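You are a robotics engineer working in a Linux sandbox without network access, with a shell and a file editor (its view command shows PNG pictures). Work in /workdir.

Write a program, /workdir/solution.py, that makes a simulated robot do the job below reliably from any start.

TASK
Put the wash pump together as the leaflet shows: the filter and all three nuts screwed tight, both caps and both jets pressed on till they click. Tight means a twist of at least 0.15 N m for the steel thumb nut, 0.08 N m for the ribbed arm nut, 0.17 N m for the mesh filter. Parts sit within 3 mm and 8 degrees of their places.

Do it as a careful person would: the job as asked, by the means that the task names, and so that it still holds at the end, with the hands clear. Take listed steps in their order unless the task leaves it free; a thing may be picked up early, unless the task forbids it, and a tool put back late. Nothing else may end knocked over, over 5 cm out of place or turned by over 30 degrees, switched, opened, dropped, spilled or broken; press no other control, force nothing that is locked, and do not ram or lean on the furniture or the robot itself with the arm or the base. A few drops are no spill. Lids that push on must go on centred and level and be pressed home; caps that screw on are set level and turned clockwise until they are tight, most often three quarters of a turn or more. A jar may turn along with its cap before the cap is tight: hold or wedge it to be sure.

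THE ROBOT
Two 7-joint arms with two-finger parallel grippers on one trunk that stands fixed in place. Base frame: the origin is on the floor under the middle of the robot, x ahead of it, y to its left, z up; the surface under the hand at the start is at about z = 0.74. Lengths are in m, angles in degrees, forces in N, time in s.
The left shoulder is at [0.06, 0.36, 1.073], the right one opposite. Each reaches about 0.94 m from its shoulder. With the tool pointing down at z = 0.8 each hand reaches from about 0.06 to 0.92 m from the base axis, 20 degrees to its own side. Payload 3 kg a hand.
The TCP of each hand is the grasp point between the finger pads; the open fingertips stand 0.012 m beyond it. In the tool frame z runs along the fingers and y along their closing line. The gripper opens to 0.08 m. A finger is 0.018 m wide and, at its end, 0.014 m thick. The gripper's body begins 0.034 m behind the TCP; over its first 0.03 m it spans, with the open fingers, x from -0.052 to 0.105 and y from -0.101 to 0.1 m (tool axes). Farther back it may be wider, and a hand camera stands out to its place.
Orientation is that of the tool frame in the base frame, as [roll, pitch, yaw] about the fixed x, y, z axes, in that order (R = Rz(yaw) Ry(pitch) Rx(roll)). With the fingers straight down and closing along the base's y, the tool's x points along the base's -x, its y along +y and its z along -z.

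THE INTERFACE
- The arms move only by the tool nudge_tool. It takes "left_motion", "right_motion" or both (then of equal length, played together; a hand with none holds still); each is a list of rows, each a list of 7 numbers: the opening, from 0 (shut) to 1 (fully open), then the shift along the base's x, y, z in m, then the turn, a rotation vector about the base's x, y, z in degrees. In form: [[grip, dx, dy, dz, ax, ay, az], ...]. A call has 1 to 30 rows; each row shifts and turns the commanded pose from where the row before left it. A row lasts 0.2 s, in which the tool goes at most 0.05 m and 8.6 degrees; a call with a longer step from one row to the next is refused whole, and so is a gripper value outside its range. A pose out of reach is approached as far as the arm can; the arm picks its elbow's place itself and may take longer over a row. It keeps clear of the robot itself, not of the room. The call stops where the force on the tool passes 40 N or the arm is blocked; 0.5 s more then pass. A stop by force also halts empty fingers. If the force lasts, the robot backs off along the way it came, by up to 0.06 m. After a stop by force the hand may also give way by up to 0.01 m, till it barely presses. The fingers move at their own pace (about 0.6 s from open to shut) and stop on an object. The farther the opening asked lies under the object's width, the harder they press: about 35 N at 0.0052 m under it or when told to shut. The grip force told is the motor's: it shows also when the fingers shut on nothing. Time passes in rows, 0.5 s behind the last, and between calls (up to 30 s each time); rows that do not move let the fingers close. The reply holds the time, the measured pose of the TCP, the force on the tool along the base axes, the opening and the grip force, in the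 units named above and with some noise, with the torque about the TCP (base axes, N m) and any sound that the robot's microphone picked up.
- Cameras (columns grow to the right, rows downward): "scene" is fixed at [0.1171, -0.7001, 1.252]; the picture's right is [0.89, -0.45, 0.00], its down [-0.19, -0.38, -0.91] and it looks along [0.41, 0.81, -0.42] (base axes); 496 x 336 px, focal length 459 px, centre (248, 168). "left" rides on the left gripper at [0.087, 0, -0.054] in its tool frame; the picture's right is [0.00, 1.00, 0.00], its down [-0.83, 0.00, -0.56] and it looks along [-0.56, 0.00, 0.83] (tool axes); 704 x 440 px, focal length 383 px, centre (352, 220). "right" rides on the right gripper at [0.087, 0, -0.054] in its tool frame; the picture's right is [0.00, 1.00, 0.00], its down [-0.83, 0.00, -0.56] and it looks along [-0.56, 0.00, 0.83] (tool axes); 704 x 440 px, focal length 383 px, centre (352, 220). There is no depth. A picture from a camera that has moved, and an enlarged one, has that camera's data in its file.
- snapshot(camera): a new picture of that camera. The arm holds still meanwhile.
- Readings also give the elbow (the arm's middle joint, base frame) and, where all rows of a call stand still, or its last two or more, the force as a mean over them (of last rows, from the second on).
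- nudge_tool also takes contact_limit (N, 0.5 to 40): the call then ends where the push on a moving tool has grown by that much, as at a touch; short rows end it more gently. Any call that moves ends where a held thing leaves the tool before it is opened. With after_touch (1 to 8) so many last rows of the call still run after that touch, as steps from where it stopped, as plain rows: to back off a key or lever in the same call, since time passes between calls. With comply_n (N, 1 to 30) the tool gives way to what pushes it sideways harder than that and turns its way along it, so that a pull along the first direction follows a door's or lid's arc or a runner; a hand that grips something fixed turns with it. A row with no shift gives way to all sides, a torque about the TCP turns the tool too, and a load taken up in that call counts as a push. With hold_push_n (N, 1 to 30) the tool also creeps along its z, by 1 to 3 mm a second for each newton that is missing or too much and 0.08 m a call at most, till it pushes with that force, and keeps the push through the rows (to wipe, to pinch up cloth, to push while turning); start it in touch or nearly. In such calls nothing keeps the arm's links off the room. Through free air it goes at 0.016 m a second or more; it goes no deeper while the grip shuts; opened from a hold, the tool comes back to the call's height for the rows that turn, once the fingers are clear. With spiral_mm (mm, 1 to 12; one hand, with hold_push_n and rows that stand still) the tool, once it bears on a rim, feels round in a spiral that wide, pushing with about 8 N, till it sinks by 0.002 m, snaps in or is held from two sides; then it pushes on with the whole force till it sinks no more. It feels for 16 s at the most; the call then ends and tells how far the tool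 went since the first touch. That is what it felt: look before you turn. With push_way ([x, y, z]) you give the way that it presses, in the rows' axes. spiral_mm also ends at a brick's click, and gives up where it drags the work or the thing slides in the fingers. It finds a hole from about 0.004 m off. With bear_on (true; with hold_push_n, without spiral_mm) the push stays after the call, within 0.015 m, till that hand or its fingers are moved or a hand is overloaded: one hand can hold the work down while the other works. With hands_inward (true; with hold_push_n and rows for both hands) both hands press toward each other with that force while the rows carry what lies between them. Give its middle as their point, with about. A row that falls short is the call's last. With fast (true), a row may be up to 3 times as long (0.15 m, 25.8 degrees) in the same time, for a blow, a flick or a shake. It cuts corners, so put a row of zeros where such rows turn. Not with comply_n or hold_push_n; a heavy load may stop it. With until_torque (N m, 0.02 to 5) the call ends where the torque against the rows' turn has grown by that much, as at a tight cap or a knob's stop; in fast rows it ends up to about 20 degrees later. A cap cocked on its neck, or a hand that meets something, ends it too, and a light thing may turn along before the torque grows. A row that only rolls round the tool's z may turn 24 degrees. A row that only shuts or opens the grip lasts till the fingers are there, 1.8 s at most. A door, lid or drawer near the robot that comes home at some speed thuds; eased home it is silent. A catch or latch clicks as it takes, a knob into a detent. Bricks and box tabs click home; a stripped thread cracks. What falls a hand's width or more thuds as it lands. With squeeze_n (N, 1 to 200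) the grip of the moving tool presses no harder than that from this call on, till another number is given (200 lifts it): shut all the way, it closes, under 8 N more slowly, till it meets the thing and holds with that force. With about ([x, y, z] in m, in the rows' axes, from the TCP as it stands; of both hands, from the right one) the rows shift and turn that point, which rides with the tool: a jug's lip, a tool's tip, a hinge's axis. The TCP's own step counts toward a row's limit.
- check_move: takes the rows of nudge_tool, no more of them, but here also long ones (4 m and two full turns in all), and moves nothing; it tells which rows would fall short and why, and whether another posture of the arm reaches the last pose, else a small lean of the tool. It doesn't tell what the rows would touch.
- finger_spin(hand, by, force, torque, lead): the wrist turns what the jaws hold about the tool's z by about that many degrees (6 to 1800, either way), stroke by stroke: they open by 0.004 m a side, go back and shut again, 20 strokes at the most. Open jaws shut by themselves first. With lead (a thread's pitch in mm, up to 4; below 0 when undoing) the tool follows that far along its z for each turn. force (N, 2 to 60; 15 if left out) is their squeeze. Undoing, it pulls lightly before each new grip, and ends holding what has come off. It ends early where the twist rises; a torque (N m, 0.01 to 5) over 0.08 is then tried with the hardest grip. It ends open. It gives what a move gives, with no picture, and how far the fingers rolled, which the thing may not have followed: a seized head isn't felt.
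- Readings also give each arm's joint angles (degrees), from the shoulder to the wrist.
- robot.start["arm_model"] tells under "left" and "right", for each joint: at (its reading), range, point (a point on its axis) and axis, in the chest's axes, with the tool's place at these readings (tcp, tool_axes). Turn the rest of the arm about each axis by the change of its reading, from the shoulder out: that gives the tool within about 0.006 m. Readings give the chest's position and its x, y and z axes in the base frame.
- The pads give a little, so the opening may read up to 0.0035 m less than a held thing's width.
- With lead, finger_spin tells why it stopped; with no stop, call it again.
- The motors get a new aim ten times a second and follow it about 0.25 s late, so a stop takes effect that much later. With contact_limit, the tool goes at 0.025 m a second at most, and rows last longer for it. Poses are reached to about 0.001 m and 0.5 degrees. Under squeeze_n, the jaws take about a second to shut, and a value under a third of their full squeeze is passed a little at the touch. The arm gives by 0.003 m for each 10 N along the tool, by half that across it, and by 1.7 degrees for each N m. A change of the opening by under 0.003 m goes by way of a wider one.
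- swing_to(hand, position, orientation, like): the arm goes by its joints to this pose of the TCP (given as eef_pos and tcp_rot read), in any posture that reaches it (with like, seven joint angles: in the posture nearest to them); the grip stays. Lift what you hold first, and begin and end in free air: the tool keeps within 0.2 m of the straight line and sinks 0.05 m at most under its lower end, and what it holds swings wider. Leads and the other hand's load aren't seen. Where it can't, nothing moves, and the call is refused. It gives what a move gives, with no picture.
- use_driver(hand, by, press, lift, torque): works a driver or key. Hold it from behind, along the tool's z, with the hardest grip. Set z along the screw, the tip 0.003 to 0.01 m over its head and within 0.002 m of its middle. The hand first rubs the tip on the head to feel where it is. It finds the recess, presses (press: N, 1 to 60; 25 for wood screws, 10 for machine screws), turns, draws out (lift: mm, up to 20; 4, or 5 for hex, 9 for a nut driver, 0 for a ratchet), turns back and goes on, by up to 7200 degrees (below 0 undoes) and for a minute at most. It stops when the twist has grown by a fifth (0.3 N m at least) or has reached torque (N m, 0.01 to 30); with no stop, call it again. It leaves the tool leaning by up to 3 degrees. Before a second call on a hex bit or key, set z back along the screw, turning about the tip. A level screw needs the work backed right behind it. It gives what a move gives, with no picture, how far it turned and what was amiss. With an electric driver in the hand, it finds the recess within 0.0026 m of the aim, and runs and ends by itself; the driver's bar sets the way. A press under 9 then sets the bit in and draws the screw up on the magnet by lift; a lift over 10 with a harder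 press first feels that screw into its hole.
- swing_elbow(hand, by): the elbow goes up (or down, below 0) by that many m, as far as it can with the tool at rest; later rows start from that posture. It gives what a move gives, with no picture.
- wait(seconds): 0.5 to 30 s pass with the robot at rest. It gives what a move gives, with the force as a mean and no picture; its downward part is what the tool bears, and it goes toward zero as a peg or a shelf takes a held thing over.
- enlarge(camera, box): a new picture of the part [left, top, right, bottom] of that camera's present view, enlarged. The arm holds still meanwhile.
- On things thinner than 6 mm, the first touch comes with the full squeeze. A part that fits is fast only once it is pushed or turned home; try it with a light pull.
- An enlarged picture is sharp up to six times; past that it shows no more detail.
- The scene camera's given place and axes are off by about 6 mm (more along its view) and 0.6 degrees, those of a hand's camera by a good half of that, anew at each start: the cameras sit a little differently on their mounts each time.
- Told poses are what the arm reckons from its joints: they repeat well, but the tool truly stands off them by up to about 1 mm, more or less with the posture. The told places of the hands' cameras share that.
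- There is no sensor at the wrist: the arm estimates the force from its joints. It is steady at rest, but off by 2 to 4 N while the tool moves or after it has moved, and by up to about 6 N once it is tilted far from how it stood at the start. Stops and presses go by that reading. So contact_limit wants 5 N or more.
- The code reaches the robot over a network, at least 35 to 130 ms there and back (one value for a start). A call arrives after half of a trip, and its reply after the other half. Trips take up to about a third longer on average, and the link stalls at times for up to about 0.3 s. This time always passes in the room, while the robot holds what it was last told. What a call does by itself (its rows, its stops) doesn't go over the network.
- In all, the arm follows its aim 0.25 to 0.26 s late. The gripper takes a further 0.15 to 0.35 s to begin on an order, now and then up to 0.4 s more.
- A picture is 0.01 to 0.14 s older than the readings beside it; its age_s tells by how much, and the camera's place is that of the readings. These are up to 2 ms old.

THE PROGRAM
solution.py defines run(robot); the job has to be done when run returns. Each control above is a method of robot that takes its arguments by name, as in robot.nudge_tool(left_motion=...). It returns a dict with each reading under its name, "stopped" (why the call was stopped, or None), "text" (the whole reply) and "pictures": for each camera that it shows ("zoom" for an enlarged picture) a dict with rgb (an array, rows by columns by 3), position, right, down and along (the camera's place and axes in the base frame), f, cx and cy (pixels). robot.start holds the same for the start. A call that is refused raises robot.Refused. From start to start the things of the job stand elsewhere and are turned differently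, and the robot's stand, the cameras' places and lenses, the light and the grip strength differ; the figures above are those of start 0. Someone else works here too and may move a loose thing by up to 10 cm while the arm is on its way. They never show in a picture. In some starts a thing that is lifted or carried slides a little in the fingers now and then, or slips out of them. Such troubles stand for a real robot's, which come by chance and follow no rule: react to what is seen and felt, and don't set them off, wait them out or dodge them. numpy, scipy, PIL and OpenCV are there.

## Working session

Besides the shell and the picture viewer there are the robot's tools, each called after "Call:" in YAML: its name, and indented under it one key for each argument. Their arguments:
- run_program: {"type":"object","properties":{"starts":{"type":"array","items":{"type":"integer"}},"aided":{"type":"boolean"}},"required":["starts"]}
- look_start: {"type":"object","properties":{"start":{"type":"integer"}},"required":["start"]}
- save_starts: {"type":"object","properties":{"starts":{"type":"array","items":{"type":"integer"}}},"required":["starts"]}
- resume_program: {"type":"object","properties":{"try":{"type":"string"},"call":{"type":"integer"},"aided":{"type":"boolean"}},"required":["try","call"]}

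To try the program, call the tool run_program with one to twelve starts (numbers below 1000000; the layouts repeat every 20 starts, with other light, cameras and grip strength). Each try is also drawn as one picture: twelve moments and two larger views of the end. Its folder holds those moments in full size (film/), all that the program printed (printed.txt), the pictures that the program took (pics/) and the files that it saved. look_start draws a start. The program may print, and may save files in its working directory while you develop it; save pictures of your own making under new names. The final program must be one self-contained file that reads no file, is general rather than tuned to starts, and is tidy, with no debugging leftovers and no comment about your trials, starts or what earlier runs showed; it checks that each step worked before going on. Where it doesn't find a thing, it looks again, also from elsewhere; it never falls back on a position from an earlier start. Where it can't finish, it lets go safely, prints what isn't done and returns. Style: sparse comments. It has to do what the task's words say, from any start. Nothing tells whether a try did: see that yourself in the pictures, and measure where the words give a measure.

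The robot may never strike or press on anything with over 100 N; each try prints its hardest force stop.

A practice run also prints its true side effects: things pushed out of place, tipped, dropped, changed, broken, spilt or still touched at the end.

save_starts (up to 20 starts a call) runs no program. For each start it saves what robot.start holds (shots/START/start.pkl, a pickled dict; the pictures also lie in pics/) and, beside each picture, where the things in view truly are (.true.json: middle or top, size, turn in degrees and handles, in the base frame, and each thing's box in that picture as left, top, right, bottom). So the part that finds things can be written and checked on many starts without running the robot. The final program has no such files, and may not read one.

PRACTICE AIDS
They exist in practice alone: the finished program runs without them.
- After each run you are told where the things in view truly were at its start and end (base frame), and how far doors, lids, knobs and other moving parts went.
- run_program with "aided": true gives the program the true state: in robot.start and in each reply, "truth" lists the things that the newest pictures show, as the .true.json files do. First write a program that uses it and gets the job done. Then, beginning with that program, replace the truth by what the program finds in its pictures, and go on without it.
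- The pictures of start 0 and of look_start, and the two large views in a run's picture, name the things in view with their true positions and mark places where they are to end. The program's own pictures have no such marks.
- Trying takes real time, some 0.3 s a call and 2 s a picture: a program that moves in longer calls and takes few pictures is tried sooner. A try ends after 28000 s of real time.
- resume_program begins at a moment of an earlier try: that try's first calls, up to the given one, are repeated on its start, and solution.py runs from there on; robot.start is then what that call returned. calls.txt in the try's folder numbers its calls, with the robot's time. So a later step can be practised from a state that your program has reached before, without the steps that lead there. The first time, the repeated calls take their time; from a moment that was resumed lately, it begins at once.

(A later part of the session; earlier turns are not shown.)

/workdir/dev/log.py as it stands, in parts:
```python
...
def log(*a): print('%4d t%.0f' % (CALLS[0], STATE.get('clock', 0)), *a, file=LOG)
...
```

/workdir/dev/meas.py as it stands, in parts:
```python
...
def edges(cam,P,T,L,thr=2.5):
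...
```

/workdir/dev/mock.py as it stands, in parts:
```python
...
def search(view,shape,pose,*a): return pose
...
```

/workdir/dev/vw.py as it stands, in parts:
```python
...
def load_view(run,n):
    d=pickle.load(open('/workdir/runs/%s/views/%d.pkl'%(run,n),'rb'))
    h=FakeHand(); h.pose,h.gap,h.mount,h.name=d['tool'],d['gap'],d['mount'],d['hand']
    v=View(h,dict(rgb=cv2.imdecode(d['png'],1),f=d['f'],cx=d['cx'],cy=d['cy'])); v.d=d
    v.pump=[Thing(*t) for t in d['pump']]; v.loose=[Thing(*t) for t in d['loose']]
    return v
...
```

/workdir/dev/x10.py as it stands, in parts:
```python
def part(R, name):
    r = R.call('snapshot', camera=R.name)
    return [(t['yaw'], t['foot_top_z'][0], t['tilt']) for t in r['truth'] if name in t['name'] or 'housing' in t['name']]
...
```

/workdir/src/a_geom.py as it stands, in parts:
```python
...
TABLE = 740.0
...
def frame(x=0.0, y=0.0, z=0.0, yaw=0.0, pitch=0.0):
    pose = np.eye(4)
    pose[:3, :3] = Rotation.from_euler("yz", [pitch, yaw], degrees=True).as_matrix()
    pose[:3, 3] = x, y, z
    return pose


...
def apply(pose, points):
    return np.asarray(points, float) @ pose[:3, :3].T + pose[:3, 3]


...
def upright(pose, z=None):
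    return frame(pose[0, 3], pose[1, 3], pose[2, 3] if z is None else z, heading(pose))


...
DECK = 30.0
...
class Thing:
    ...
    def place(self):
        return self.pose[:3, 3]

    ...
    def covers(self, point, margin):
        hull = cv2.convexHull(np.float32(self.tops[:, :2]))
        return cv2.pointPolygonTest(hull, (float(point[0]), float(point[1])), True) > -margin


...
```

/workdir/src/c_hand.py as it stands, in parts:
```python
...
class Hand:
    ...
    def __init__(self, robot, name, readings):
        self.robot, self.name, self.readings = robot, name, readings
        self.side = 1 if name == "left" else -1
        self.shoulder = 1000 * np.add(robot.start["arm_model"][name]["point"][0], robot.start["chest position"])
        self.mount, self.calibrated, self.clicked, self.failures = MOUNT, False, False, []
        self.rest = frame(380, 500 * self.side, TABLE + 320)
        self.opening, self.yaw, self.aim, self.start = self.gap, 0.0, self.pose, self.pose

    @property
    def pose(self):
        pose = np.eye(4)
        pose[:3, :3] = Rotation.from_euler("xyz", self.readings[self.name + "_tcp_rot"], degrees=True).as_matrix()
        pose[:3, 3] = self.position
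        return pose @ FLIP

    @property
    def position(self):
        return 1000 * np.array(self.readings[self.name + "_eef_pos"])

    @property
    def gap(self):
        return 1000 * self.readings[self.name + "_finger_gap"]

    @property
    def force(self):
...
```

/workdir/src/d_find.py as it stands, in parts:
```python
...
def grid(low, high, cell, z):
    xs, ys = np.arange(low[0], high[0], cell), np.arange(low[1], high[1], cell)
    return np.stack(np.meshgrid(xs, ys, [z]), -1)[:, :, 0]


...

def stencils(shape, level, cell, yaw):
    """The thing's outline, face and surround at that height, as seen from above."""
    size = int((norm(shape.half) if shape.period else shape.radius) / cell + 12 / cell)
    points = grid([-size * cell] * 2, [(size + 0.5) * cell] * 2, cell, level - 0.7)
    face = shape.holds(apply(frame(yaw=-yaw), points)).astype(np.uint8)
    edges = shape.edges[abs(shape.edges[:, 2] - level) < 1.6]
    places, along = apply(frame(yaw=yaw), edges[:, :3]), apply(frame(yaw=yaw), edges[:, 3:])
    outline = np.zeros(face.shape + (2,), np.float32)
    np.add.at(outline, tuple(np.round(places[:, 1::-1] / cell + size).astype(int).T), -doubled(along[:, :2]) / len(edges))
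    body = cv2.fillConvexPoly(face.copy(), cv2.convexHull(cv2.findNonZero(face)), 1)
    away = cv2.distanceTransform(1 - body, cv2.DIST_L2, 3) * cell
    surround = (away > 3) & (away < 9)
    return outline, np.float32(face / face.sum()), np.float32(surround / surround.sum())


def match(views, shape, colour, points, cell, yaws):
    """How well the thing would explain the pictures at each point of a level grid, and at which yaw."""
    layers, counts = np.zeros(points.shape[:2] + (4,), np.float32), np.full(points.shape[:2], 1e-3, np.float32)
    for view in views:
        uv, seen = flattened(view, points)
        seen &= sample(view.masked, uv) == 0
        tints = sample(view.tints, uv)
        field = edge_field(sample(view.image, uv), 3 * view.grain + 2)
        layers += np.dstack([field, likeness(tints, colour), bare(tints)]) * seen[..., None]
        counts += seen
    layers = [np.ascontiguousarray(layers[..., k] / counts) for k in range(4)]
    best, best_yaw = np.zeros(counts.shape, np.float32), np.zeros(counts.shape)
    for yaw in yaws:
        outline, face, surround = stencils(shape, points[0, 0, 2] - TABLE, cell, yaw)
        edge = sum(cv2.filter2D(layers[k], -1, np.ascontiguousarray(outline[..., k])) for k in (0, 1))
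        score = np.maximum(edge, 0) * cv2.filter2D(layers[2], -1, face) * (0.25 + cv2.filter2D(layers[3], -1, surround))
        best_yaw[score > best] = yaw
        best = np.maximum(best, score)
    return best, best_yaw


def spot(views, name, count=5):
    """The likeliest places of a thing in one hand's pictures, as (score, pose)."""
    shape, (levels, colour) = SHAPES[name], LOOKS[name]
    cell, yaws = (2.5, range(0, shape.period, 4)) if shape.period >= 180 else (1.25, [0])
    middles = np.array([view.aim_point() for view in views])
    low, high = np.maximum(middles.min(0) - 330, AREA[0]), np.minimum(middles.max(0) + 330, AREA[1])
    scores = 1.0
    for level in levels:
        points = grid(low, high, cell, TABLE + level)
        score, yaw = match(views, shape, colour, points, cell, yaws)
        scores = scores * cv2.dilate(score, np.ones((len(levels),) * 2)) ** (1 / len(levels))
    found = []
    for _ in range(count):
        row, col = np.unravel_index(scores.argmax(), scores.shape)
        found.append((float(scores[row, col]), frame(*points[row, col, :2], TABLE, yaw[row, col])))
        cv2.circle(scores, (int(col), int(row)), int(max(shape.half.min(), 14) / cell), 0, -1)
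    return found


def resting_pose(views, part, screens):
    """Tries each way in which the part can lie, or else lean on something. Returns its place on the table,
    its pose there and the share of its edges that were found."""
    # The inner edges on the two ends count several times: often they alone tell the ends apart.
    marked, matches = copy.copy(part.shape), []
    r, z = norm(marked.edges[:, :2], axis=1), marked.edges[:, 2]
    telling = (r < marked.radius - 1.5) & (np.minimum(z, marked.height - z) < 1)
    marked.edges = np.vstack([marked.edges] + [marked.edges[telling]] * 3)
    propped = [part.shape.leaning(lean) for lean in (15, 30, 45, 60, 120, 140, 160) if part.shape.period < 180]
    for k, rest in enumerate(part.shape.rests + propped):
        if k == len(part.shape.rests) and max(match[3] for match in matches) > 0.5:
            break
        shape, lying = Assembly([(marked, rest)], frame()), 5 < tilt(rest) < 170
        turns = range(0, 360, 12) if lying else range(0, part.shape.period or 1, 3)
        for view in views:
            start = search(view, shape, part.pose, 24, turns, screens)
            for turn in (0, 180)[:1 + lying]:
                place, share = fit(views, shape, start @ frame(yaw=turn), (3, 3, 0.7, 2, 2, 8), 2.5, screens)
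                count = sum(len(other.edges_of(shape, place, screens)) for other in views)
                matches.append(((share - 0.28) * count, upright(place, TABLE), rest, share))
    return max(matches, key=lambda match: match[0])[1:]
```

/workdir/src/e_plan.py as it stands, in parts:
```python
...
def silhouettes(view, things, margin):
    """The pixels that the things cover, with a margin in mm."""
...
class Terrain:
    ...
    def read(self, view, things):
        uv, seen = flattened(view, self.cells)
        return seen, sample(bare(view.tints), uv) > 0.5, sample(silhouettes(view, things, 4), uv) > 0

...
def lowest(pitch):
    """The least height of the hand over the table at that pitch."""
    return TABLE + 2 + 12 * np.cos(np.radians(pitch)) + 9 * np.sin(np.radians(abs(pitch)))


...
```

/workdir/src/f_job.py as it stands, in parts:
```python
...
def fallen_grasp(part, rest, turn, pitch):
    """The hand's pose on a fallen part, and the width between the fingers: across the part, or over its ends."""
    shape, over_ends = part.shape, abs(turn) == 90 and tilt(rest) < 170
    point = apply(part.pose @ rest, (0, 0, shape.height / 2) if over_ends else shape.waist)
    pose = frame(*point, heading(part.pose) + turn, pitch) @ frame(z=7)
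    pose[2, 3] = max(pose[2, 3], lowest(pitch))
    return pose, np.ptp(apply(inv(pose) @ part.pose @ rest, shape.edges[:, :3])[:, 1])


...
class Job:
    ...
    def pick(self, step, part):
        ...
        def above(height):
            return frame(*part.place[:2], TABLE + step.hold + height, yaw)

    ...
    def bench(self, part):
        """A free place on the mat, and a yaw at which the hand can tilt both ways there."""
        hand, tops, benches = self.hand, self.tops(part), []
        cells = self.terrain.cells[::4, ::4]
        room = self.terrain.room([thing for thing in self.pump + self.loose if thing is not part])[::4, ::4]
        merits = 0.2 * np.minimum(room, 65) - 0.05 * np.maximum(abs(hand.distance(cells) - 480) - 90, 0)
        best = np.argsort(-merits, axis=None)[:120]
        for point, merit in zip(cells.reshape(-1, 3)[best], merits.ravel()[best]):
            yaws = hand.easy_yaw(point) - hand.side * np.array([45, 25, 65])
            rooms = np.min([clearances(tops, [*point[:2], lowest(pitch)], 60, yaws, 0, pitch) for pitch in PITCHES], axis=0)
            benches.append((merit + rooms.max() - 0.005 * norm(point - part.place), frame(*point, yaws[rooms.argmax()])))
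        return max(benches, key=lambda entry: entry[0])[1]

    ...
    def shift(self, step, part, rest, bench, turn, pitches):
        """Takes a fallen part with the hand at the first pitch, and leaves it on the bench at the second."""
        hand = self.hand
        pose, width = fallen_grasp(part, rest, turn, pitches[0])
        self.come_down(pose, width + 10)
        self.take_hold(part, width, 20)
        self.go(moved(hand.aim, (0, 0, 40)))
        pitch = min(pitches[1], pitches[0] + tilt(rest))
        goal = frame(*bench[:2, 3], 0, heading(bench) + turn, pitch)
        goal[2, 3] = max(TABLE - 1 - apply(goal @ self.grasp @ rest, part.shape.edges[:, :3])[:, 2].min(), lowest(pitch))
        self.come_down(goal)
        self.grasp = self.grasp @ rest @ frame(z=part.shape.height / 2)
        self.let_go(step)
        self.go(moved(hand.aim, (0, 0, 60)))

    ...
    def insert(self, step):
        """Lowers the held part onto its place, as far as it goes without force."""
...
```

```bash
cd /workdir && sed -n 776,846p runs/040_start1018/log.txt | cut -c1-260
```

```text
 474 t764     fit#289 v147 housing (567.22 -13.68 740.35 | 0.08 0.13 -92.7) 0.71  -
 474 t764     fit#290 v147 spray arm (568.93 21.67 820.22 | 0.08 -0.02 87.3) 0.81  -
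 475 t764     fit#291 v148 arm nut (569.29 21.24 836.66 | 0.14 0.33 44.4) 0.24  -
 475 t764     fit#292 v148 arm nut (569.26 21.36 840.02 | -0.02 -0.07 44.4) 0.29  -
 475 t764     fit#293 v148 arm nut (569.43 21.07 842.37 | 0.24 0.14 44.4) 0.39  -
 475 t764     fit#294 v148 arm nut (569.43 21.06 844.21 | 0.47 0.12 44.4) 0.45  -
 475 t764     fit#295 v148 arm nut (569.36 21.14 846.02 | 0.15 0.13 44.4) 0.69  -
 475 t764     fit#296 v148 arm nut (569.37 21.13 846.04 | 0.13 0.06 44.4) 0.68  -
 475 t764   over 9.37
 475 t764 screw arm nut  
 476 t768     r nudge 9  (568.90 21.40 894.60 | -0.25 0.34 171.9) gap 35.3/0 [0.4, 0.8, 0.1] [-0.1, 0.0, -0.04]  
 477 t770     r nudge 1 {'contact_limit': 15} (568.80 22.00 861.80 | -0.27 0.24 171.8) gap 35.3/0 [-0.1, 0.4, 1.1] [-0.09, -0.04, 0.08]  
 478 t775     r nudge 20 {'squeeze_n': 21} (568.70 20.90 860.50 | -0.28 0.14 171.9) gap 35.3/0 [0.9, 0.7, 0.9] [-0.03, 0.08, 0.08]  
 479 t781     r nudge 20 {'squeeze_n': 21} (568.00 20.80 859.80 | 0.01 0.10 172.0) gap 36.0/0 [0.0, 1.6, -0.3] [-0.21, -0.01, -0.05]  
 480 t787     r nudge 20 {'squeeze_n': 21} (569.00 21.40 859.70 | -0.49 0.07 171.7) gap 36.0/0 [-0.9, 1.0, 0.8] [-0.11, -0.08, -0.04]  
 481 t793     r nudge 20 {'squeeze_n': 21} (568.30 21.60 858.60 | -0.40 0.05 172.1) gap 35.3/0 [0.5, 0.5, 0.6] [-0.13, -0.01, 0.01]  
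 482 t799     r nudge 20 {'squeeze_n': 21} (569.00 21.30 857.80 | -0.07 0.21 171.8) gap 35.5/0 [-0.2, 0.7, 0.3] [-0.05, -0.2, -0.03]  
 483 t804     r nudge 20 {'squeeze_n': 21} (569.10 20.80 857.00 | -0.30 0.04 171.9) gap 35.3/0 [-0.1, 0.2, -0.7] [0.0, -0.19, -0.08]  
 484 t810     r nudge 20 {'squeeze_n': 21} (568.30 21.20 856.00 | -0.31 -0.06 171.7) gap 34.8/0 [0.6, 0.8, 1.0] [-0.12, 0.04, 0.06]  
 485 t816     r nudge 20 {'squeeze_n': 21} (568.90 21.80 855.20 | -0.48 0.17 171.8) gap 35.8/0 [-0.2, -0.1, 1.1] [0.05, -0.14, 0.04]  
 486 t822     r nudge 20 {'squeeze_n': 21} (568.20 21.20 855.20 | -0.40 0.06 171.8) gap 35.3/0 [0.2, 0.3, 0.3] [-0.11, -0.09, 0.02]  
 487 t827     r nudge 20 {'squeeze_n': 21} (569.10 21.10 855.60 | -0.30 0.04 171.7) gap 35.3/0 [-0.1, 0.8, -0.2] [-0.09, -0.04, -0.01]  
 488 t832     r nudge 20 {'squeeze_n': 21} (568.70 20.70 855.40 | -0.49 0.07 171.8) gap 35.5/0 [-0.3, 1.4, 0.9] [-0.1, -0.14, 0.01]  
 489 t838     r nudge 20 {'squeeze_n': 21} (569.40 21.30 855.30 | -0.41 -0.04 172.0) gap 35.5/0 [-1.6, 0.7, -0.6] [-0.11, -0.19, 0.03]  
 490 t839     r nudge 2  (569.30 21.40 855.30 | 0.03 0.20 171.9) gap 35.5/0 [0.1, 1.1, 0.9] [-0.09, 0.0, 0.11]  
 491 t840     r nudge 1 {'squeeze_n': 21} (569.10 22.20 856.10 | 0.10 -0.01 171.9) gap 29.3/20 [3.0, 3.8, 1.3] [0.07, -0.03, 0.05]  
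 492 t841     r nudge 5 {'until_torque': 0.12} (568.40 22.40 856.10 | 0.21 0.07 170.6) gap 29.0/20 [-2.2, 1.6, 1.3] [0.02, -0.14, -0.01] stopped in row 2 (right hand): the torque grew by the amount asked; the commanded pose is  
 493 t842     r nudge 1  (568.60 22.20 856.00 | 0.21 0.07 170.6) gap 35.0/0 [0.0, 0.3, 1.6] [-0.09, -0.08, -0.03]  
 493 t842   tight True -
 493 t842 inspect arm nut
 494 t843     r nudge 2  (568.30 22.40 901.70 | 0.21 0.07 170.6) gap 35.0/0 [1.4, 0.7, 1.4] [-0.07, -0.02, 0.09]  
 495 t844     r nudge 2  (568.60 21.10 901.50 | 0.21 0.07 170.6) gap 35.0/0 [1.7, 0.9, 1.1] [-0.1, 0.07, 0.11]  
 496 t844     fit#297 v149 housing (567.74 -12.96 740.50 | -0.07 -0.11 -95.2) 0.33  -
 496 t844     fit#298 v149 housing (565.67 -12.05 740.03 | 0.13 0.52 -100.3) 0.44  -
 496 t844     fit#299 v149 spray arm (571.38 22.08 820.44 | 0.05 -0.02 83.2) 0.47  -
 496 t844     fit#300 v149 spray arm (570.23 22.17 820.12 | 0.04 -0.06 84.0) 0.90  -
 497 t844     fit#301 v150 arm nut (571.23 22.07 837.23 | 0.15 -0.55 36.8) 0.67  -
 497 t844     fit#302 v150 arm nut (571.22 22.08 837.22 | 0.19 -0.61 36.8) 0.67  -
 497 t844     fit#303 v150 arm nut (571.25 22.08 837.26 | 0.16 -0.60 36.8) 0.67  -
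 497 t844     fit#304 v150 arm nut (571.29 22.07 837.32 | 0.17 -0.64 36.8) 0.64  -
 497 t844     fit#305 v150 arm nut (571.74 22.15 843.84 | 0.19 -0.32 36.8) 0.16  -
 497 t844     fit#306 v150 arm nut (571.85 22.15 844.22 | 0.15 -0.07 36.8) 0.16  -
 497 t844   over 0.90
 497 t844 screw arm nut  
 498 t848     r nudge 8  (573.00 22.60 885.80 | -0.40 0.36 116.8) gap 35.0/0 [-0.7, 1.1, 0.8] [-0.07, -0.09, 0.08]  
 499 t850     r nudge 1 {'contact_limit': 15} (572.10 22.90 853.10 | -0.22 -0.00 116.8) gap 35.0/0 [-1.7, -1.3, 0.0] [0.08, -0.28, 0.03]  
 500 t854     r nudge 10 {'squeeze_n': 21} (572.90 22.20 853.00 | -0.18 -0.09 116.7) gap 35.5/0 [0.0, 0.4, 1.1] [-0.07, -0.12, 0.02]  
 501 t857     r nudge 10 {'squeeze_n': 21} (573.40 22.40 853.30 | -0.36 0.05 116.5) gap 35.3/0 [0.4, 1.3, -0.3] [-0.12, -0.02, -0.04]  
 502 t861     r nudge 10 {'squeeze_n': 21} (572.70 22.10 852.90 | -0.13 -0.18 116.6) gap 35.3/0 [-0.8, 0.4, 0.0] [-0.04, -0.07, 0.06]  
 503 t864     r nudge 10 {'squeeze_n': 21} (572.50 22.00 853.50 | -0.13 -0.18 116.7) gap 35.3/0 [0.2, 1.1, 1.2] [-0.06, 0.03, -0.02]  
 504 t867     r nudge 10 {'squeeze_n': 21} (572.30 22.30 853.10 | -0.22 -0.00 116.9) gap 35.5/0 [-0.4, 1.0, -0.2] [-0.15, -0.06, 0.04]  
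 505 t868     r nudge 2  (572.30 22.40 853.20 | -0.18 -0.09 116.8) gap 35.5/0 [-1.2, 1.4, 0.0] [-0.14, -0.06, 0.05]  
 506 t870     r nudge 1 {'squeeze_n': 21} (572.60 22.70 853.60 | -0.18 -0.09 116.8) gap 29.0/20 [1.7, 3.2, 0.7] [-0.14, -0.06, 0.05]  
 507 t871     r nudge 5 {'until_torque': 0.12} (572.10 23.60 853.60 | -0.05 -0.13 115.2) gap 29.3/20 [0.2, 4.7, 0.8] [-0.05, 0.05, -0.1] stopped in row 2 (right hand): the torque grew by the amount asked; the commanded pose is  
 508 t872     r nudge 1  (572.70 23.10 853.80 | -0.09 -0.04 115.2) gap 38.4/0 [-0.1, 0.8, 1.3] [-0.17, -0.04, 0.02]  
 508 t872   tight True -
 508 t872 inspect arm nut
 509 t873     r nudge 2  (572.50 23.40 900.80 | -0.05 -0.13 115.2) gap 35.8/0 [-0.6, 0.8, 1.5] [-0.14, -0.06, 0.02]  
 510 t874     r nudge 2  (571.80 22.30 901.60 | -0.09 -0.04 115.2) gap 35.8/0 [-0.5, 0.4, 0.6] [-0.13, 0.05, -0.01]  
 511 t874     fit#307 v151 housing (563.70 -10.02 740.41 | 0.08 0.15 -102.5) 0.37  -
 511 t874     fit#308 v151 housing (560.10 -8.96 740.40 | 0.12 0.29 -108.0) 0.74  -
 511 t874     fit#309 v151 spray arm (571.13 24.34 820.29 | -0.00 -0.11 80.4) 0.90  -
 512 t874     fit#310 v152 arm nut (571.46 24.14 836.65 | 0.05 -0.08 29.1) 0.68  -
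 512 t874     fit#311 v152 arm nut (571.47 24.12 836.68 | 0.02 -0.09 29.1) 0.71  -
 512 t874     fit#312 v152 arm nut (571.26 24.27 838.59 | -0.10 0.21 29.1) 0.26  -
 512 t874     fit#313 v152 arm nut (571.14 24.37 841.59 | -0.07 0.12 29.1) 0.19  -
 512 t874     fit#314 v152 arm nut (571.03 24.51 843.57 | 0.15 -0.07 29.1) 0.16  -
 512 t874     fit#315 v152 arm nut (571.20 24.42 846.12 | -0.02 0.13 29.1) 0.08  -
 512 t874   over -0.01
 512 t874 ok   arm nut r over -0.0 call 512 t874 real 1729
 513 t878     r nudge 4  (571.40 21.60 1044.00 | -0.05 -0.13 115.1) gap 35.8/0 [-0.1, 1.0, 0.1] [-0.18, 0.02, -0.01]  
```

```bash
cd /workdir && sed -n 560,640p runs/040_start1020/log.txt | cut -c1-300
```

```text
 332 t569 ok   valve cap l over -0.5 call 332 t569 real 1205
 333 t570     l nudge 2  (545.20 -6.60 880.10 | 0.16 -0.12 -127.0) gap 37.1/0 [-1.2, -0.2, -0.3] [-0.07, -0.04, 0.01]  
 334 t575     l nudge 17  (380.40 500.60 1059.30 | -0.10 -0.30 -0.2) gap 37.1/0 [-0.5, -0.4, 0.0] [0.05, -0.07, -0.01]  
 334 t575 pick filter filter
 335 t578     r nudge 11  (491.10 -111.30 1043.30 | -0.05 -0.19 74.8) gap 63.6/0 [1.5, 1.0, -1.5] [-0.33, 0.25, 0.05]  
 336 t579     r nudge 5  (490.80 -111.70 872.50 | -0.05 -0.19 74.8) gap 63.6/0 [2.2, 0.3, -0.2] [-0.15, 0.34, 0.12]  
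 337 t579     fit#216 v99 filter (491.83 -110.32 739.47 | 0.01 0.01 0.0) 0.71  -
 338 t581     r nudge 3  (492.10 -110.00 817.90 | -0.10 0.03 75.1) gap 63.6/0 [2.6, 0.5, 0.0] [-0.22, 0.28, 0.1]  
 339 t581     fit#217 v100 filter (491.98 -110.40 739.39 | 0.01 0.02 0.0) 0.56  -
 340 t583     r nudge 1 {'contact_limit': 10} (491.90 -110.10 785.50 | -0.00 -0.00 75.1) gap 63.6/0 [0.6, 2.4, -0.5] [-0.31, 0.08, 0.16]  
 341 t583     fit#218 v101 filter (491.73 -110.07 739.92 | 0.03 0.00 0.0) 0.61  -
 342 t584     r nudge 1 {'squeeze_n': 18} (492.00 -110.20 785.20 | -0.03 -0.10 75.1) gap 51.5/16 [0.7, 2.1, -0.4] [-0.31, 0.07, 0.09]  
 343 t584     fit#219 v102 filter (0.05 -0.20 -45.33 | 0.12 -0.33 -75.1) 0.59 (492.29 -110.23 739.87 | 0.33 -0.07 0.0) -
 343 t584   grasp (0.06 -0.20 -45.28 | 0.10 -0.00 -75.1) seen (0.05 -0.20 -45.33 | 0.12 -0.33 -75.1)
 343 t584 insert filter
 344 t586     r nudge 3  (492.20 -109.90 861.10 | 0.17 0.26 75.2) gap 51.5/16 [1.1, 1.9, -1.3] [-0.36, 0.2, 0.01]  
 345 t589     r nudge 9  (479.10 -3.60 917.00 | 0.01 -0.42 135.7) gap 21.5/0 [-0.1, -0.3, -0.9] [-0.16, 0.04, 0.03] stopped in row 9 (right hand): the held thing left the tool; the commanded pose is now the 
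 346 t590     r nudge 1  (479.10 -3.80 917.00 | 0.01 -0.42 135.7) gap 57.7/0 [-0.1, -0.3, -1.1] [-0.12, 0.06, 0.06]  
 346 t590   ! insert Trouble('it left the fingers')
 346 t590 survey
 347 t591     r nudge 2  (478.90 -3.90 951.80 | 0.01 -0.42 135.7) gap 57.7/0 [-0.4, 0.6, -0.2] [-0.31, -0.03, 0.14]  
 348 t594     r nudge 15  (689.80 -169.00 1067.70 | -9.18 19.30 24.9) gap 79.6/0 [0.3, -0.1, 1.3] [-0.05, 0.15, 0.08]  
 350 t596     r nudge 5  (544.10 -162.00 1067.70 | -9.01 19.48 25.1) gap 79.6/0 [1.3, 0.3, -0.2] [-0.11, 0.32, 0.06]  
 352 t598     r nudge 5  (373.60 -162.50 1068.50 | -9.01 19.48 25.1) gap 79.6/0 [1.9, -0.3, 0.1] [-0.05, 0.28, 0.03]  
 354 t600     r nudge 9  (379.50 -500.10 1059.90 | 0.10 0.20 -0.2) gap 79.6/0 [2.1, 0.1, -1.5] [-0.15, 0.38, 0.09]  
 355 t604     l nudge 11  (690.20 168.90 1067.60 | 9.00 19.48 -24.8) gap 80.0/0 [-1.5, -0.8, 0.0] [-0.09, 0.14, -0.02]  
 357 t606     l nudge 5  (544.20 162.30 1068.80 | 9.06 19.25 -25.2) gap 80.0/0 [-0.4, -0.4, 0.3] [0.1, 0.12, -0.02]  
 359 t608     l nudge 5  (373.60 161.40 1067.30 | 9.07 19.45 -25.0) gap 80.0/0 [0.2, -0.3, 0.0] [-0.03, 0.21, -0.05]  
 360 t608     fit#220 v104 housing (500.56 52.87 740.60 | 0.28 0.15 -87.2) 0.51  -
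 360 t608     fit#221 v103 housing (812.59 -83.12 741.75 | 0.91 0.27 -176.0) 0.19  -
 360 t608     fit#222 v107 housing (500.54 53.07 739.98 | -0.25 -0.27 -87.3) 0.56  -
 360 t608     fit#223 v106 housing (768.83 492.34 736.23 | 0.25 0.52 0.3) 0.21  -
 360 t608 find_parts 
 360 t608   found strainer (400.00 -97.13 740.00 | -0.00 0.00 0.0)
 360 t608   found thrust ring (638.75 317.04 740.00 | -0.00 0.00 0.0)
 360 t608   found arm nut (401.25 -179.63 740.00 | -0.00 0.00 0.0)
 360 t608   found jet (341.25 -159.63 740.00 | -0.00 0.00 0.0)
 360 t608   found spray arm (340.00 72.87 740.00 | -0.00 0.00 120.0)
 360 t608   found jet (300.00 -62.13 740.00 | -0.00 0.00 0.0)
 361 t620     l nudge 9  (379.70 500.40 1059.80 | -0.10 0.30 0.0) gap 80.0/0 [-0.8, -0.8, 0.6] [0.0, -0.12, 0.1]  
 361 t620 inspect filter
 362 t624     r nudge 19  (479.60 -3.10 1043.10 | 0.22 -0.03 145.4) gap 58.1/0 [1.2, 1.5, -1.5] [-0.37, 0.06, 0.22]  
 363 t625     r nudge 3  (479.10 -3.80 951.00 | 0.22 -0.03 145.3) gap 58.1/0 [1.1, -0.1, -0.9] [-0.21, 0.21, 0.23]  
 364 t630     r nudge 3 {'contact_limit': 15} (479.40 -2.80 845.60 | 0.22 -0.03 145.3) gap 58.1/0 [1.4, 0.4, -1.1] [-0.24, 0.16, 0.13]  
 365 t630     fit#224 v109 housing (500.95 53.38 739.89 | 0.27 0.15 -87.3) 0.66  -
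 366 t630     fit#225 v110 filter (479.54 -2.79 750.54 | -0.05 0.06 60.3) 0.13  -
 366 t630     fit#226 v110 filter (479.62 -2.83 751.73 | -0.20 -0.19 60.3) 0.12  -
 366 t630     fit#227 v110 filter (479.53 -2.76 755.12 | 0.02 0.06 60.3) 0.14  -
 366 t630     fit#228 v110 filter (479.52 -2.78 756.41 | -0.00 0.27 60.3) 0.13  -
 366 t630     fit#229 v110 filter (479.59 -2.81 757.08 | -0.18 -0.19 60.3) 0.13  -
 366 t630     fit#230 v110 filter (479.60 -2.83 759.86 | -0.21 0.07 60.3) 0.13  -
 366 t630     fit#231 v110 filter (479.66 -2.84 760.71 | -0.17 0.02 60.3) 0.12  -
 366 t630     fit#232 v110 filter (479.62 -2.78 763.22 | -0.03 -0.14 60.3) 0.11  -
 366 t630     fit#233 v110 filter (479.64 -2.80 765.72 | -0.03 -0.13 60.3) 0.11  -
 366 t630     fit#234 v110 filter (479.75 -2.86 767.73 | -0.31 -0.41 60.3) 0.13  -
 366 t630     fit#235 v110 filter (479.67 -2.79 769.57 | 0.08 0.35 60.3) 0.13  -
 366 t630   ! inspect Trouble('the filter is not on the pump')
 366 t630 survey
 367 t632     r nudge 4  (479.20 -3.50 951.50 | 0.06 0.08 145.3) gap 58.1/0 [2.5, 1.1, -0.5] [-0.36, 0.43, 0.07]  
 368 t637     r nudge 22  (714.70 -217.10 1067.00 | 9.16 19.41 -25.0) gap 80.0/0 [0.8, -0.1, -0.2] [-0.1, 0.07, 0.02]  
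 370 t639     r nudge 5  (543.40 -218.20 1067.50 | 9.09 19.34 -24.9) gap 80.0/0 [1.2, 0.3, 0.2] [-0.13, 0.11, 0.17]  
 372 t641     r nudge 5  (374.10 -217.90 1068.10 | 9.13 19.43 -24.9) gap 80.0/0 [1.1, 0.4, -1.5] [-0.07, 0.3, 0.03]  
 374 t643     r nudge 7  (380.00 -499.10 1060.00 | -0.00 0.20 0.1) gap 80.0/0 [0.7, 1.2, -1.2] [-0.21, 0.18, 0.11]  
 375 t646     l nudge 11  (714.20 217.50 1068.20 | -8.99 19.59 24.9) gap 80.0/0 [-0.2, 0.2, -0.3] [0.0, 0.11, -0.17]  
 377 t648     l nudge 5  (543.60 219.20 1067.80 | -9.03 19.37 25.0) gap 80.0/0 [0.0, -0.5, 0.1] [0.03, -0.06, 0.05]  
 379 t650     l nudge 5  (373.80 217.90 1067.40 | -9.03 19.37 25.0) gap 80.0/0 [1.1, -0.8, 0.1] [-0.03, 0.19, -0.01]  
 380 t650     fit#236 v113 housing (500.72 54.53 740.92 | 1.44 -0.04 -86.7) 0.65  -
 380 t650     fit#237 v111 housing (819.21 -72.48 743.11 | 0.32 -0.54 3.7) 0.20  -
 380 t650     fit#238 v116 housing (500.92 52.60 738.91 | -0.29 -0.03 -87.4) 0.74  -
 380 t650     fit#239 v114 housing (791.01 233.09 737.20 | -0.13 -0.23 -176.6) 0.22  -
 380 t650 find_parts 
 380 t650   found strainer (400.00 -97.31 740.00 | -0.00 0.00 0.0)
 380 t650   found thrust ring (638.75 317.42 740.00 | -0.00 0.00 0.0)
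 380 t650   found jet (300.00 -62.31 740.00 | -0.00 0.00 0.0)
 380 t650   found arm nut (403.75 -179.81 740.00 | -0.00 0.00 0.0)
 380 t650   found jet (341.25 -159.81 740.00 | -0.00 0.00 0.0)
 380 t650   found spray arm (340.00 71.17 740.00 | -0.00 0.00 120.0)
 380 t650 survey
 381 t662     l nudge 8  (701.30 203.10 1069.10 | -0.11 21.65 0.3) gap 80.0/0 [0.0, -0.4, -1.1] [-0.04, 0.04, 0.19]  
 383 t664     l nudge 5  (540.80 199.20 1067.50 | 0.10 21.18 -0.0) gap 80.0/0 [0.8, -0.5, -1.5] [0.08, 0.14, 0.04]  
 385 t666     l nudge 5  (371.50 200.60 1067.50 | 0.10 21.28 -0.0) gap 80.0/0 [0.5, -0.9, -0.8] [0.08, 0.32, 0.08]  
```

```bash
cd /workdir && cat dev/scr.py; cat > dev/turn.py <<'EOF'
import sys, glob, re
for d in sorted(glob.glob('/workdir/runs/%s_start*' % sys.argv[1])):
    yaw, out, last, rounds = None, [], None, 0
    for l in open(d + '/log.txt'):
        m = re.search(r'fit#\d+ v\d+ housing \(.*\| \S+ \S+ (\S+)\) (\S+)', l)
        if m and float(m[2]) > 0.55: yaw = float(m[1])
        if ' screw ' in l:
            rounds += 1
            if rounds == 1: last = yaw
        m = re.search(r'ok   (thumb nut|filter|arm nut)', l)
        if m: out.append('%s %5.1f x%d' % (m[1][:3], (yaw - last + 90) % 180 - 90, rounds)); rounds = 0
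    print(d[-14:], ' | '.join(out))
EOF
python3 dev/turn.py 039; python3 dev/turn.py 040; grep -h "  over" runs/040_start10*/log.txt | wc -l; cat dev/ov.py; python3 dev/ov.py 040 2>&1 | tail -20
```

```text
import re,glob,sys
for f in sorted(sum([glob.glob('/workdir/runs/%s*/log.txt'%a) for a in sys.argv[2:]],[])):
    L=open(f).read().split('\n'); out=[]
    for i,l in enumerate(L):
        m=re.search(r' screw ([a-z ]+)',l)
        if not m or not re.search(sys.argv[1],m[1]): continue
        over=float(L[i-1].split('over')[1]); fast=0; slow=[]; ang=0; g=''
        for k in L[i+1:]:
            if 'tight' in k: break
            if 'squeeze_n' in k and ' nudge 1 ' not in k: fast+=1
            if 'until_torque' in k:
                slow.append('s'+re.search(r'stopped in row (\d+)',k)[1] if 'stopped' in k else 'F'); ang=int(re.search(r'nudge (\d+)',k)[1]); g=re.search(r' ([lr]) nudge',k)[1]+re.search(r'gap \S+/(\d+)',k)[1]
        out.append('%s %s o%.1f f%d r%d %s%s'%(m[1][:3],g,over,fast,ang,''.join(slow),'' if 'True' in k else ' NO'))
    print(f.split('/')[-2][-3:],' | '.join(out))
s/039_start164 thu  -0.6 x1 | thu   0.2 x1 | fil  -3.0 x1 | arm  -0.9 x1
s/039_start165 thu  -0.9 x1 | thu  -1.5 x1 | fil  -3.9 x1 | arm  -2.1 x1
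s/039_start171 thu  -0.4 x1 | thu  -0.3 x1 | fil  -1.7 x1 | arm  -2.2 x1
s/039_start173 thu  -0.3 x1 | thu  -0.1 x1 | fil  -2.4 x1 | arm  -3.1 x1
s/039_start174 thu  -0.1 x1 | thu  -0.3 x1 | fil  -2.3 x1 | arm  -4.3 x1
s/039_start177 thu   0.0 x1 | thu   0.0 x1 | fil  -2.2 x1 | arm   0.0 x1
s/039_start178 thu  -0.2 x1 | thu  -0.8 x1 | fil  -1.2 x1 | arm  -1.7 x1
s/039_start179 thu  -0.2 x1 | thu   0.0 x1 | fil  -1.5 x1 | arm  -2.1 x1
/040_start1012 thu  -0.2 x1 | thu  -0.1 x1 | fil  -3.5 x1 | arm  -5.0 x1
/040_start1013 thu  -0.3 x1 | thu   0.2 x1 | fil  -4.3 x1 | arm  -2.7 x1
/040_start1014 thu   0.0 x1 | thu   0.1 x1 | fil  -1.4 x1 | arm  -3.5 x1
/040_start1015 thu   0.0 x1 | thu  -0.4 x1 | fil  -1.5 x1 | arm  -1.2 x1
/040_start1016 thu  -0.2 x1 | thu   0.1 x1 | fil  -3.5 x1 | arm  -3.0 x1
/040_start1017 thu   0.3 x1 | thu  -1.2 x1 | fil  -2.9 x1 | arm  -2.4 x1
/040_start1018 thu  -1.3 x1 | thu  -1.8 x1 | fil  -2.5 x1 | arm -15.3 x2
/040_start1019 thu  -0.5 x1 | thu   0.0 x1 | fil  -2.7 x1 | arm  -7.4 x1
/040_start1020 thu  -0.2 x1 | thu   0.0 x1
/040_start1021 thu  -0.1 x2 | thu   0.1 x1 | fil  -1.0 x1 | arm  -0.5 x1
/040_start1022 thu   0.0 x1 | thu  -1.7 x1 | fil  -2.9 x1 | arm  -0.5 x1
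/040_start1023 thu  -0.2 x1 | thu  -0.5 x1 | fil  -2.8 x1 | arm  -4.5 x1
226
import re,glob,sys,numpy as np
D={}
for f in sorted(sum([glob.glob('/workdir/runs/%s*/log.txt'%a) for a in sys.argv[1:]],[])):
    for l in open(f):
        m=re.search(r' ok   ([a-z ]+) [lr] over',l)
        if m: D.setdefault(m[1],[]).append((last,f.split('/')[-2][-4:]))
        m=re.search(r'  over (\S+)',l)
        if m: last=float(m[1])
for k,v in D.items():
    a=np.array([x for x,_ in v]); print('%-13s n%d mean %.2f sd %.2f'%(k,len(a),a.mean(),a.std()),'low',sorted(v)[:2],'high',sorted(v)[-4:])
seal          n12 mean -0.05 sd 0.09 low [(-0.2, '1014'), (-0.18, '1023')] high [(0.01, '1019'), (0.02, '1017'), (0.06, '1020'), (0.07, '1021')]
impeller      n12 mean 0.29 sd 0.21 low [(-0.11, '1020'), (-0.05, '1013')] high [(0.36, '1016'), (0.53, '1021'), (0.55, '1014'), (0.62, '1017')]
impeller cap  n12 mean 0.11 sd 0.15 low [(-0.15, '1016'), (-0.13, '1021')] high [(0.16, '1023'), (0.23, '1013'), (0.34, '1012'), (0.37, '1018')]
cover         n12 mean -0.43 sd 0.24 low [(-0.87, '1014'), (-0.77, '1020')] high [(-0.35, '1021'), (-0.33, '1016'), (-0.22, '1017'), (0.03, '1018')]
thumb nut     n24 mean -0.11 sd 0.31 low [(-0.7, '1022'), (-0.53, '1018')] high [(0.3, '1018'), (0.34, '1015'), (0.42, '1012'), (0.45, '1022')]
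valve         n12 mean 0.02 sd 0.32 low [(-0.5, '1013'), (-0.47, '1021')] high [(0.25, '1023'), (0.29, '1017'), (0.41, '1018'), (0.52, '1015')]
valve cap     n12 mean -0.40 sd 0.18 low [(-0.71, '1013'), (-0.61, '1014')] high [(-0.31, '1019'), (-0.27, '1016'), (-0.18, '1012'), (-0.07, '1015')]
filter        n11 mean 0.38 sd 0.18 low [(0.04, '1023'), (0.13, '1021')] high [(0.5, '1012'), (0.52, '1015'), (0.6, '1013'), (0.6, '1018')]
strainer      n11 mean 0.09 sd 0.27 low [(-0.41, '1022'), (-0.35, '1023')] high [(0.23, '1018'), (0.32, '1013'), (0.38, '1019'), (0.41, '1015')]
thrust ring   n11 mean -0.05 sd 0.13 low [(-0.26, '1019'), (-0.19, '1013')] high [(0.05, '1023'), (0.06, '1015'), (0.11, '1021'), (0.13, '1018')]
spray arm     n11 mean 0.41 sd 0.20 low [(0.11, '1013'), (0.24, '1021')] high [(0.45, '1018'), (0.55, '1017'), (0.74, '1022'), (0.8, '1014')]
arm nut       n11 mean -0.21 sd 0.16 low [(-0.46, '1016'), (-0.45, '1023')] high [(-0.07, '1013'), (-0.05, '1015'), (-0.05, '1019'), (-0.01, '1018')]
jet           n22 mean -0.35 sd 0.28 low [(-0.91, '1022'), (-0.8, '1022')] high [(-0.16, '1012'), (-0.08, '1015'), (0.08, '1013'), (0.2, '1014')]
```

```bash
cd /workdir && cp -r src src_bak_0505 && cat dev/sub.py dev/vw.py && python3 mont.py /tmp/m.png 2 1 $(ls runs/040_start1020/pics/* | grep png | sed -n '104p;107p;109p;113p') && ls runs/040_start1020/pics | head -3; cat mont.py | head -20; cat dev/y1.py
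```

```text
def sub(path, old, new):
    path='/workdir/src/'+{'a':'a_geom','b':'b_view','c':'c_hand','d':'d_find','e':'e_plan','f':'f_job'}[path]+'.py'
    s=open(path).read(); assert s.count(old)==1, (s.count(old), old)
    open(path,'w').write(s.replace(old,new))
def method(name, new, path='f'):
    """replace a whole method"""
    import re
    p='/workdir/src/'+{'a':'a_geom','b':'b_view','c':'c_hand','d':'d_find','e':'e_plan','f':'f_job'}[path]+'.py'
    s=open(p).read(); m=list(re.finditer(r'^    def %s\(.*?(?=^    def |^    # ---|^    @|^\S|\Z)'%name,s,re.S|re.M)); assert len(m)==1,(name,len(m))
    old=m[0].group(0); tail=old[len(old.rstrip('\n')):]
    open(p,'w').write(s.replace(old,(new.strip('\n')+tail) if new else ''))
"""load saved views:  exec(open('dev/vw.py').read())"""
import glob,pickle,os,sys,re
SRC=''.join(open(f).read() for f in sorted(glob.glob('/workdir/src/*.py'))); exec(SRC); exec(open('/workdir/dev/hooks.py').read()); SAVE=False
class FakeHand:
    calibrated=True
def load_view(run,n):
    d=pickle.load(open('/workdir/runs/%s/views/%d.pkl'%(run,n),'rb'))
    h=FakeHand(); h.pose,h.gap,h.mount,h.name=d['tool'],d['gap'],d['mount'],d['hand']
    v=View(h,dict(rgb=cv2.imdecode(d['png'],1),f=d['f'],cx=d['cx'],cy=d['cy'])); v.d=d
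    v.pump=[Thing(*t) for t in d['pump']]; v.loose=[Thing(*t) for t in d['loose']]
    return v
def picks(run):
    """(name, [(view id, pose)...]) for each pick"""
    out=[];cur=None
    for l in open('/workdir/runs/%s/log.txt'%run):
        m=re.match(r'\s*\d+ t\d+ pick (.*)',l)
        if m: cur=[]; out.append(cur); continue
        if ' insert' in l or ' ! ' in l or 'put_down' in l: cur=None
        m=re.search(r'fit#\d+ v(\d+) ([a-z ]+) \((\S+) (\S+) (\S+) \| \S+ \S+ (\S+)\) (\S+) (\(?)',l)
        if m and cur is not None and not m[8]: cur.append((m[2],int(m[1]),frame(float(m[3]),float(m[4]),float(m[5]),float(m[6])),float(m[7])))
    return [c for c in out if len(c)==3]
000_left.json
000_left.png
000_right.json
import sys,glob,cv2,numpy as np
# usage: mont.py out cols scale files...
out,cols,sc=sys.argv[1],int(sys.argv[2]),float(sys.argv[3]); fs=sys.argv[4:]
ims=[]
for f in fs:
    im=cv2.imread(f); 
    if '_scene' not in f and '/pics/' in f: im=np.ascontiguousarray(im[::-1,::-1])
    im=cv2.resize(im,None,fx=sc,fy=sc,interpolation=cv2.INTER_AREA)
    cv2.putText(im,f.split('/')[-1][:-4],(3,14),0,0.45,(0,255,255),1); ims.append(im)
h=max(i.shape[0] for i in ims); w=max(i.shape[1] for i in ims)
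W=np.zeros((h*((len(ims)+cols-1)//cols),w*cols,3),np.uint8)
for k,i in enumerate(ims): W[h*(k//cols):h*(k//cols)+i.shape[0],w*(k%cols):w*(k%cols)+i.shape[1]]=i
cv2.imwrite(out,W)

# ======== drop experiment
def run(robot):
    s = Job(robot); JOB[0] = s
    try:
        s.survey()
        rng = np.random.default_rng(START)
        dropped = []
        for step in STEPS:
            if step.name in ('cover', 'spray arm') and START % 2: continue
            s.todo = [step]
            parts = [t for t in s.loose if t.name == step.name and t not in dropped]
            if not parts: continue
            part = parts[0]
            try:
                s.use(min(s.hands, key=lambda h: h.strain(part.place))); h = s.hand
                s.pick(step, part)
                pitch = 0 if step.name in ('cover', 'spray arm') else rng.choice([-28, 48, 48])
                s.go(moved(h.aim, (0, 0, rng.choice([35, 60, 75]))))
                h.move(h.aim @ frame(pitch=pitch), opening=0)
                r = h.play([(*REST, 80), REST, REST, REST, REST])
                s.held = None; part.pose = upright(part.pose, TABLE); s.loose.append(part); dropped.append(part)
                s.hover(aimed_at(part.place, 330, h.yaw)); h.look()
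                say(step.name, pitch, show(part.pose)[:14], truth(step.name, part.place))
                c = [p for n, p in true_poses(STATE['truth']) if n == step.name]
                if c: part.pose = upright(min(c, key=lambda p: norm(p[:3, 3] - part.place)), TABLE)
                middle = part.place + [0, 0, 10]
                for turn in (-120, 0, 120):
                    s.hover(aimed_at(middle, 220, h.easy_yaw(middle) + turn))
                    v = h.look(corners(*part), 25)
                log('LOCATE', step.name, '|', v.n, '|', *part.place[:2], '|', truth(step.name, part.place))
            except (Trouble, robot.Refused) as e:
                say(step.name, e)
                if s.held: s.hand.grip(80); s.held = None
        s.todo = list(STEPS); s.survey(); log('LASTVIEW', STATE['views'])
    except Exception:
        log(traceback.format_exc()); print(traceback.format_exc()[-400:])
```

```bash
cd /workdir && cat > /tmp/e1.py <<'EOF'
import sys; sys.path.insert(0,'/workdir/dev'); from sub import *
sub('a', '''    @property
    def tops(self):
        return apply(self.pose, self.shape.tops)
''', '''    @property
    def ground(self):
        """What a loose part rests on: the table, or the housing's deck."""
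        return TABLE + DECK * (self.place[2] > TABLE + DECK / 2)

    @property
    def tops(self):
        return apply(self.pose, self.shape.tops)
''')
sub('d', 'def match(views, shape, colour, points, cell, yaws):', 'def match(views, shape, colour, points, level, cell, yaws):')
sub('d', 'stencils(shape, points[0, 0, 2] - TABLE, cell, yaw)', 'stencils(shape, level, cell, yaw)')
sub('d', 'def spot(views, name, count=5):', 'def spot(views, name, count=5, ground=TABLE):')
sub('d', '''        points = grid(low, high, cell, TABLE + level)
        score, yaw = match(views, shape, colour, points, cell, yaws)''', '''        points = grid(low, high, cell, ground + level)
        score, yaw = match(views, shape, colour, points, level, cell, yaws)''')
sub('d', 'frame(*points[row, col, :2], TABLE, yaw[row, col])', 'frame(*points[row, col, :2], ground, yaw[row, col])')
sub('d', 'upright(place, TABLE), rest, share))', 'upright(place, part.ground), rest, share))')
sub('d', 'Returns its place on the table,', 'Returns its place on the ground,')
sub('e', '''    """The least height of the hand over the table at that pitch."""
    return TABLE + 2 +''', '''    """The least height of the hand over the ground at that pitch."""
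    return 2 +''')
sub('f', 'max(pose[2, 3], lowest(pitch))', 'max(pose[2, 3], part.ground + lowest(pitch))')
sub('f', '[*point[:2], lowest(pitch)]', 'point + [0, 0, lowest(pitch)]')
sub('f', "goal[2, 3] = max(TABLE - 1 - apply(goal @ self.grasp @ rest, part.shape.edges[:, :3])[:, 2].min(), lowest(pitch))",
  "goal[2, 3] = TABLE + max(-1 - apply(goal @ self.grasp @ rest, part.shape.edges[:, :3])[:, 2].min(), lowest(pitch))")
sub('f', 'frame(*part.place[:2], TABLE + step.hold + height, yaw)', 'frame(*part.place[:2], part.ground + step.hold + height, yaw)')
EOF
python3 /tmp/e1.py && cat > dev/dk.py <<'EOF'
exec(open('/workdir/dev/vw.py').read())
def deck(groups, pump, name):
    for view in sum(groups, []):
        view.masked = 1 - silhouettes(view, pump[:1], 20) | silhouettes(view, pump[1:], 1)
    return sorted([(round(s, 3), np.round(p[:2, 3]).tolist()) for views in groups for s, p in spot(views, name, 3, TABLE + DECK) if pump[0].covers(p[:3, 3], 0)], reverse=True)[:4]
if __name__ == '__main__':
  for first in (103, 111, 117):
    V = [load_view('040_start1020', n) for n in range(first, first + 6)]
    pump = [t for t in V[0].pump if t.name != 'filter']
    for name in ('filter', 'strainer', 'thrust ring', 'arm nut', 'jet', 'thumb nut', 'impeller', 'valve'):
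        print(first, name, deck([V[:3], V[3:]], pump, name))
EOF
export OPENBLAS_NUM_THREADS=1; python3 dev/dk.py
```

```text
103 filter [(0.21, [458.0, -27.0]), (0.053, [456.0, -25.0]), (0.05, [550.0, 138.0])]
103 strainer [(0.047, [536.0, 136.0]), (0.04, [545.0, -0.0]), (0.027, [452.0, -31.0]), (0.021, [548.0, -8.0])]
103 thrust ring [(0.0, [581.0, 2.0]), (0.0, [550.0, 142.0])]
103 arm nut [(0.084, [548.0, 123.0]), (0.072, [449.0, 119.0]), (0.06, [556.0, 20.0]), (0.057, [546.0, 140.0])]
103 jet [(0.0, [578.0, 22.0])]
103 thumb nut [(0.092, [448.0, 136.0]), (0.077, [544.0, 142.0]), (0.056, [491.0, 142.0]), (0.048, [449.0, 119.0])]
103 impeller [(0.069, [544.0, 132.0]), (0.046, [455.0, 130.0]), (0.036, [455.0, -28.0]), (0.028, [448.0, 40.0])]
103 valve [(0.033, [580.0, -15.0]), (0.026, [575.0, 24.0]), (0.022, [452.0, -4.0])]
111 filter [(0.149, [458.0, -27.0]), (0.072, [458.0, -26.0]), (0.057, [442.0, -4.0]), (0.038, [554.0, 136.0])]
111 strainer [(0.06, [535.0, 136.0]), (0.048, [451.0, 134.0]), (0.045, [541.0, -0.0]), (0.034, [454.0, -34.0])]
111 thrust ring [(0.0, [579.0, -20.0]), (0.0, [578.0, 14.0]), (0.0, [550.0, 141.0])]
111 arm nut [(0.08, [446.0, -13.0]), (0.076, [558.0, 22.0]), (0.064, [478.0, 17.0]), (0.045, [444.0, -34.0])]
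111 jet [(0.0, [579.0, -16.0]), (0.0, [578.0, 20.0])]
111 thumb nut [(0.127, [542.0, 140.0]), (0.072, [490.0, 141.0]), (0.068, [448.0, 136.0]), (0.039, [552.0, -36.0])]
111 impeller [(0.072, [544.0, 132.0]), (0.057, [455.0, 131.0]), (0.043, [455.0, -27.0]), (0.04, [459.0, -28.0])]
111 valve []
117 filter [(0.185, [458.0, -27.0]), (0.075, [456.0, -27.0]), (0.055, [551.0, 138.0]), (0.054, [476.0, 21.0])]
117 strainer [(0.051, [541.0, 136.0]), (0.047, [450.0, 133.0]), (0.038, [545.0, -1.0]), (0.025, [549.0, 33.0])]
117 thrust ring [(0.0, [582.0, 7.0]), (0.0, [582.0, -17.0])]
117 arm nut [(0.078, [448.0, -12.0]), (0.066, [576.0, -12.0]), (0.059, [475.0, 17.0]), (0.056, [578.0, 4.0])]
117 jet []
117 thumb nut [(0.093, [506.0, -19.0]), (0.085, [542.0, 142.0]), (0.061, [449.0, 137.0]), (0.059, [546.0, 117.0])]
117 impeller [(0.066, [542.0, 132.0]), (0.049, [456.0, 132.0]), (0.038, [456.0, -28.0]), (0.028, [446.0, 39.0])]
117 valve [(0.041, [442.0, -9.0]), (0.038, [580.0, -17.0]), (0.025, [576.0, 20.0])]
```

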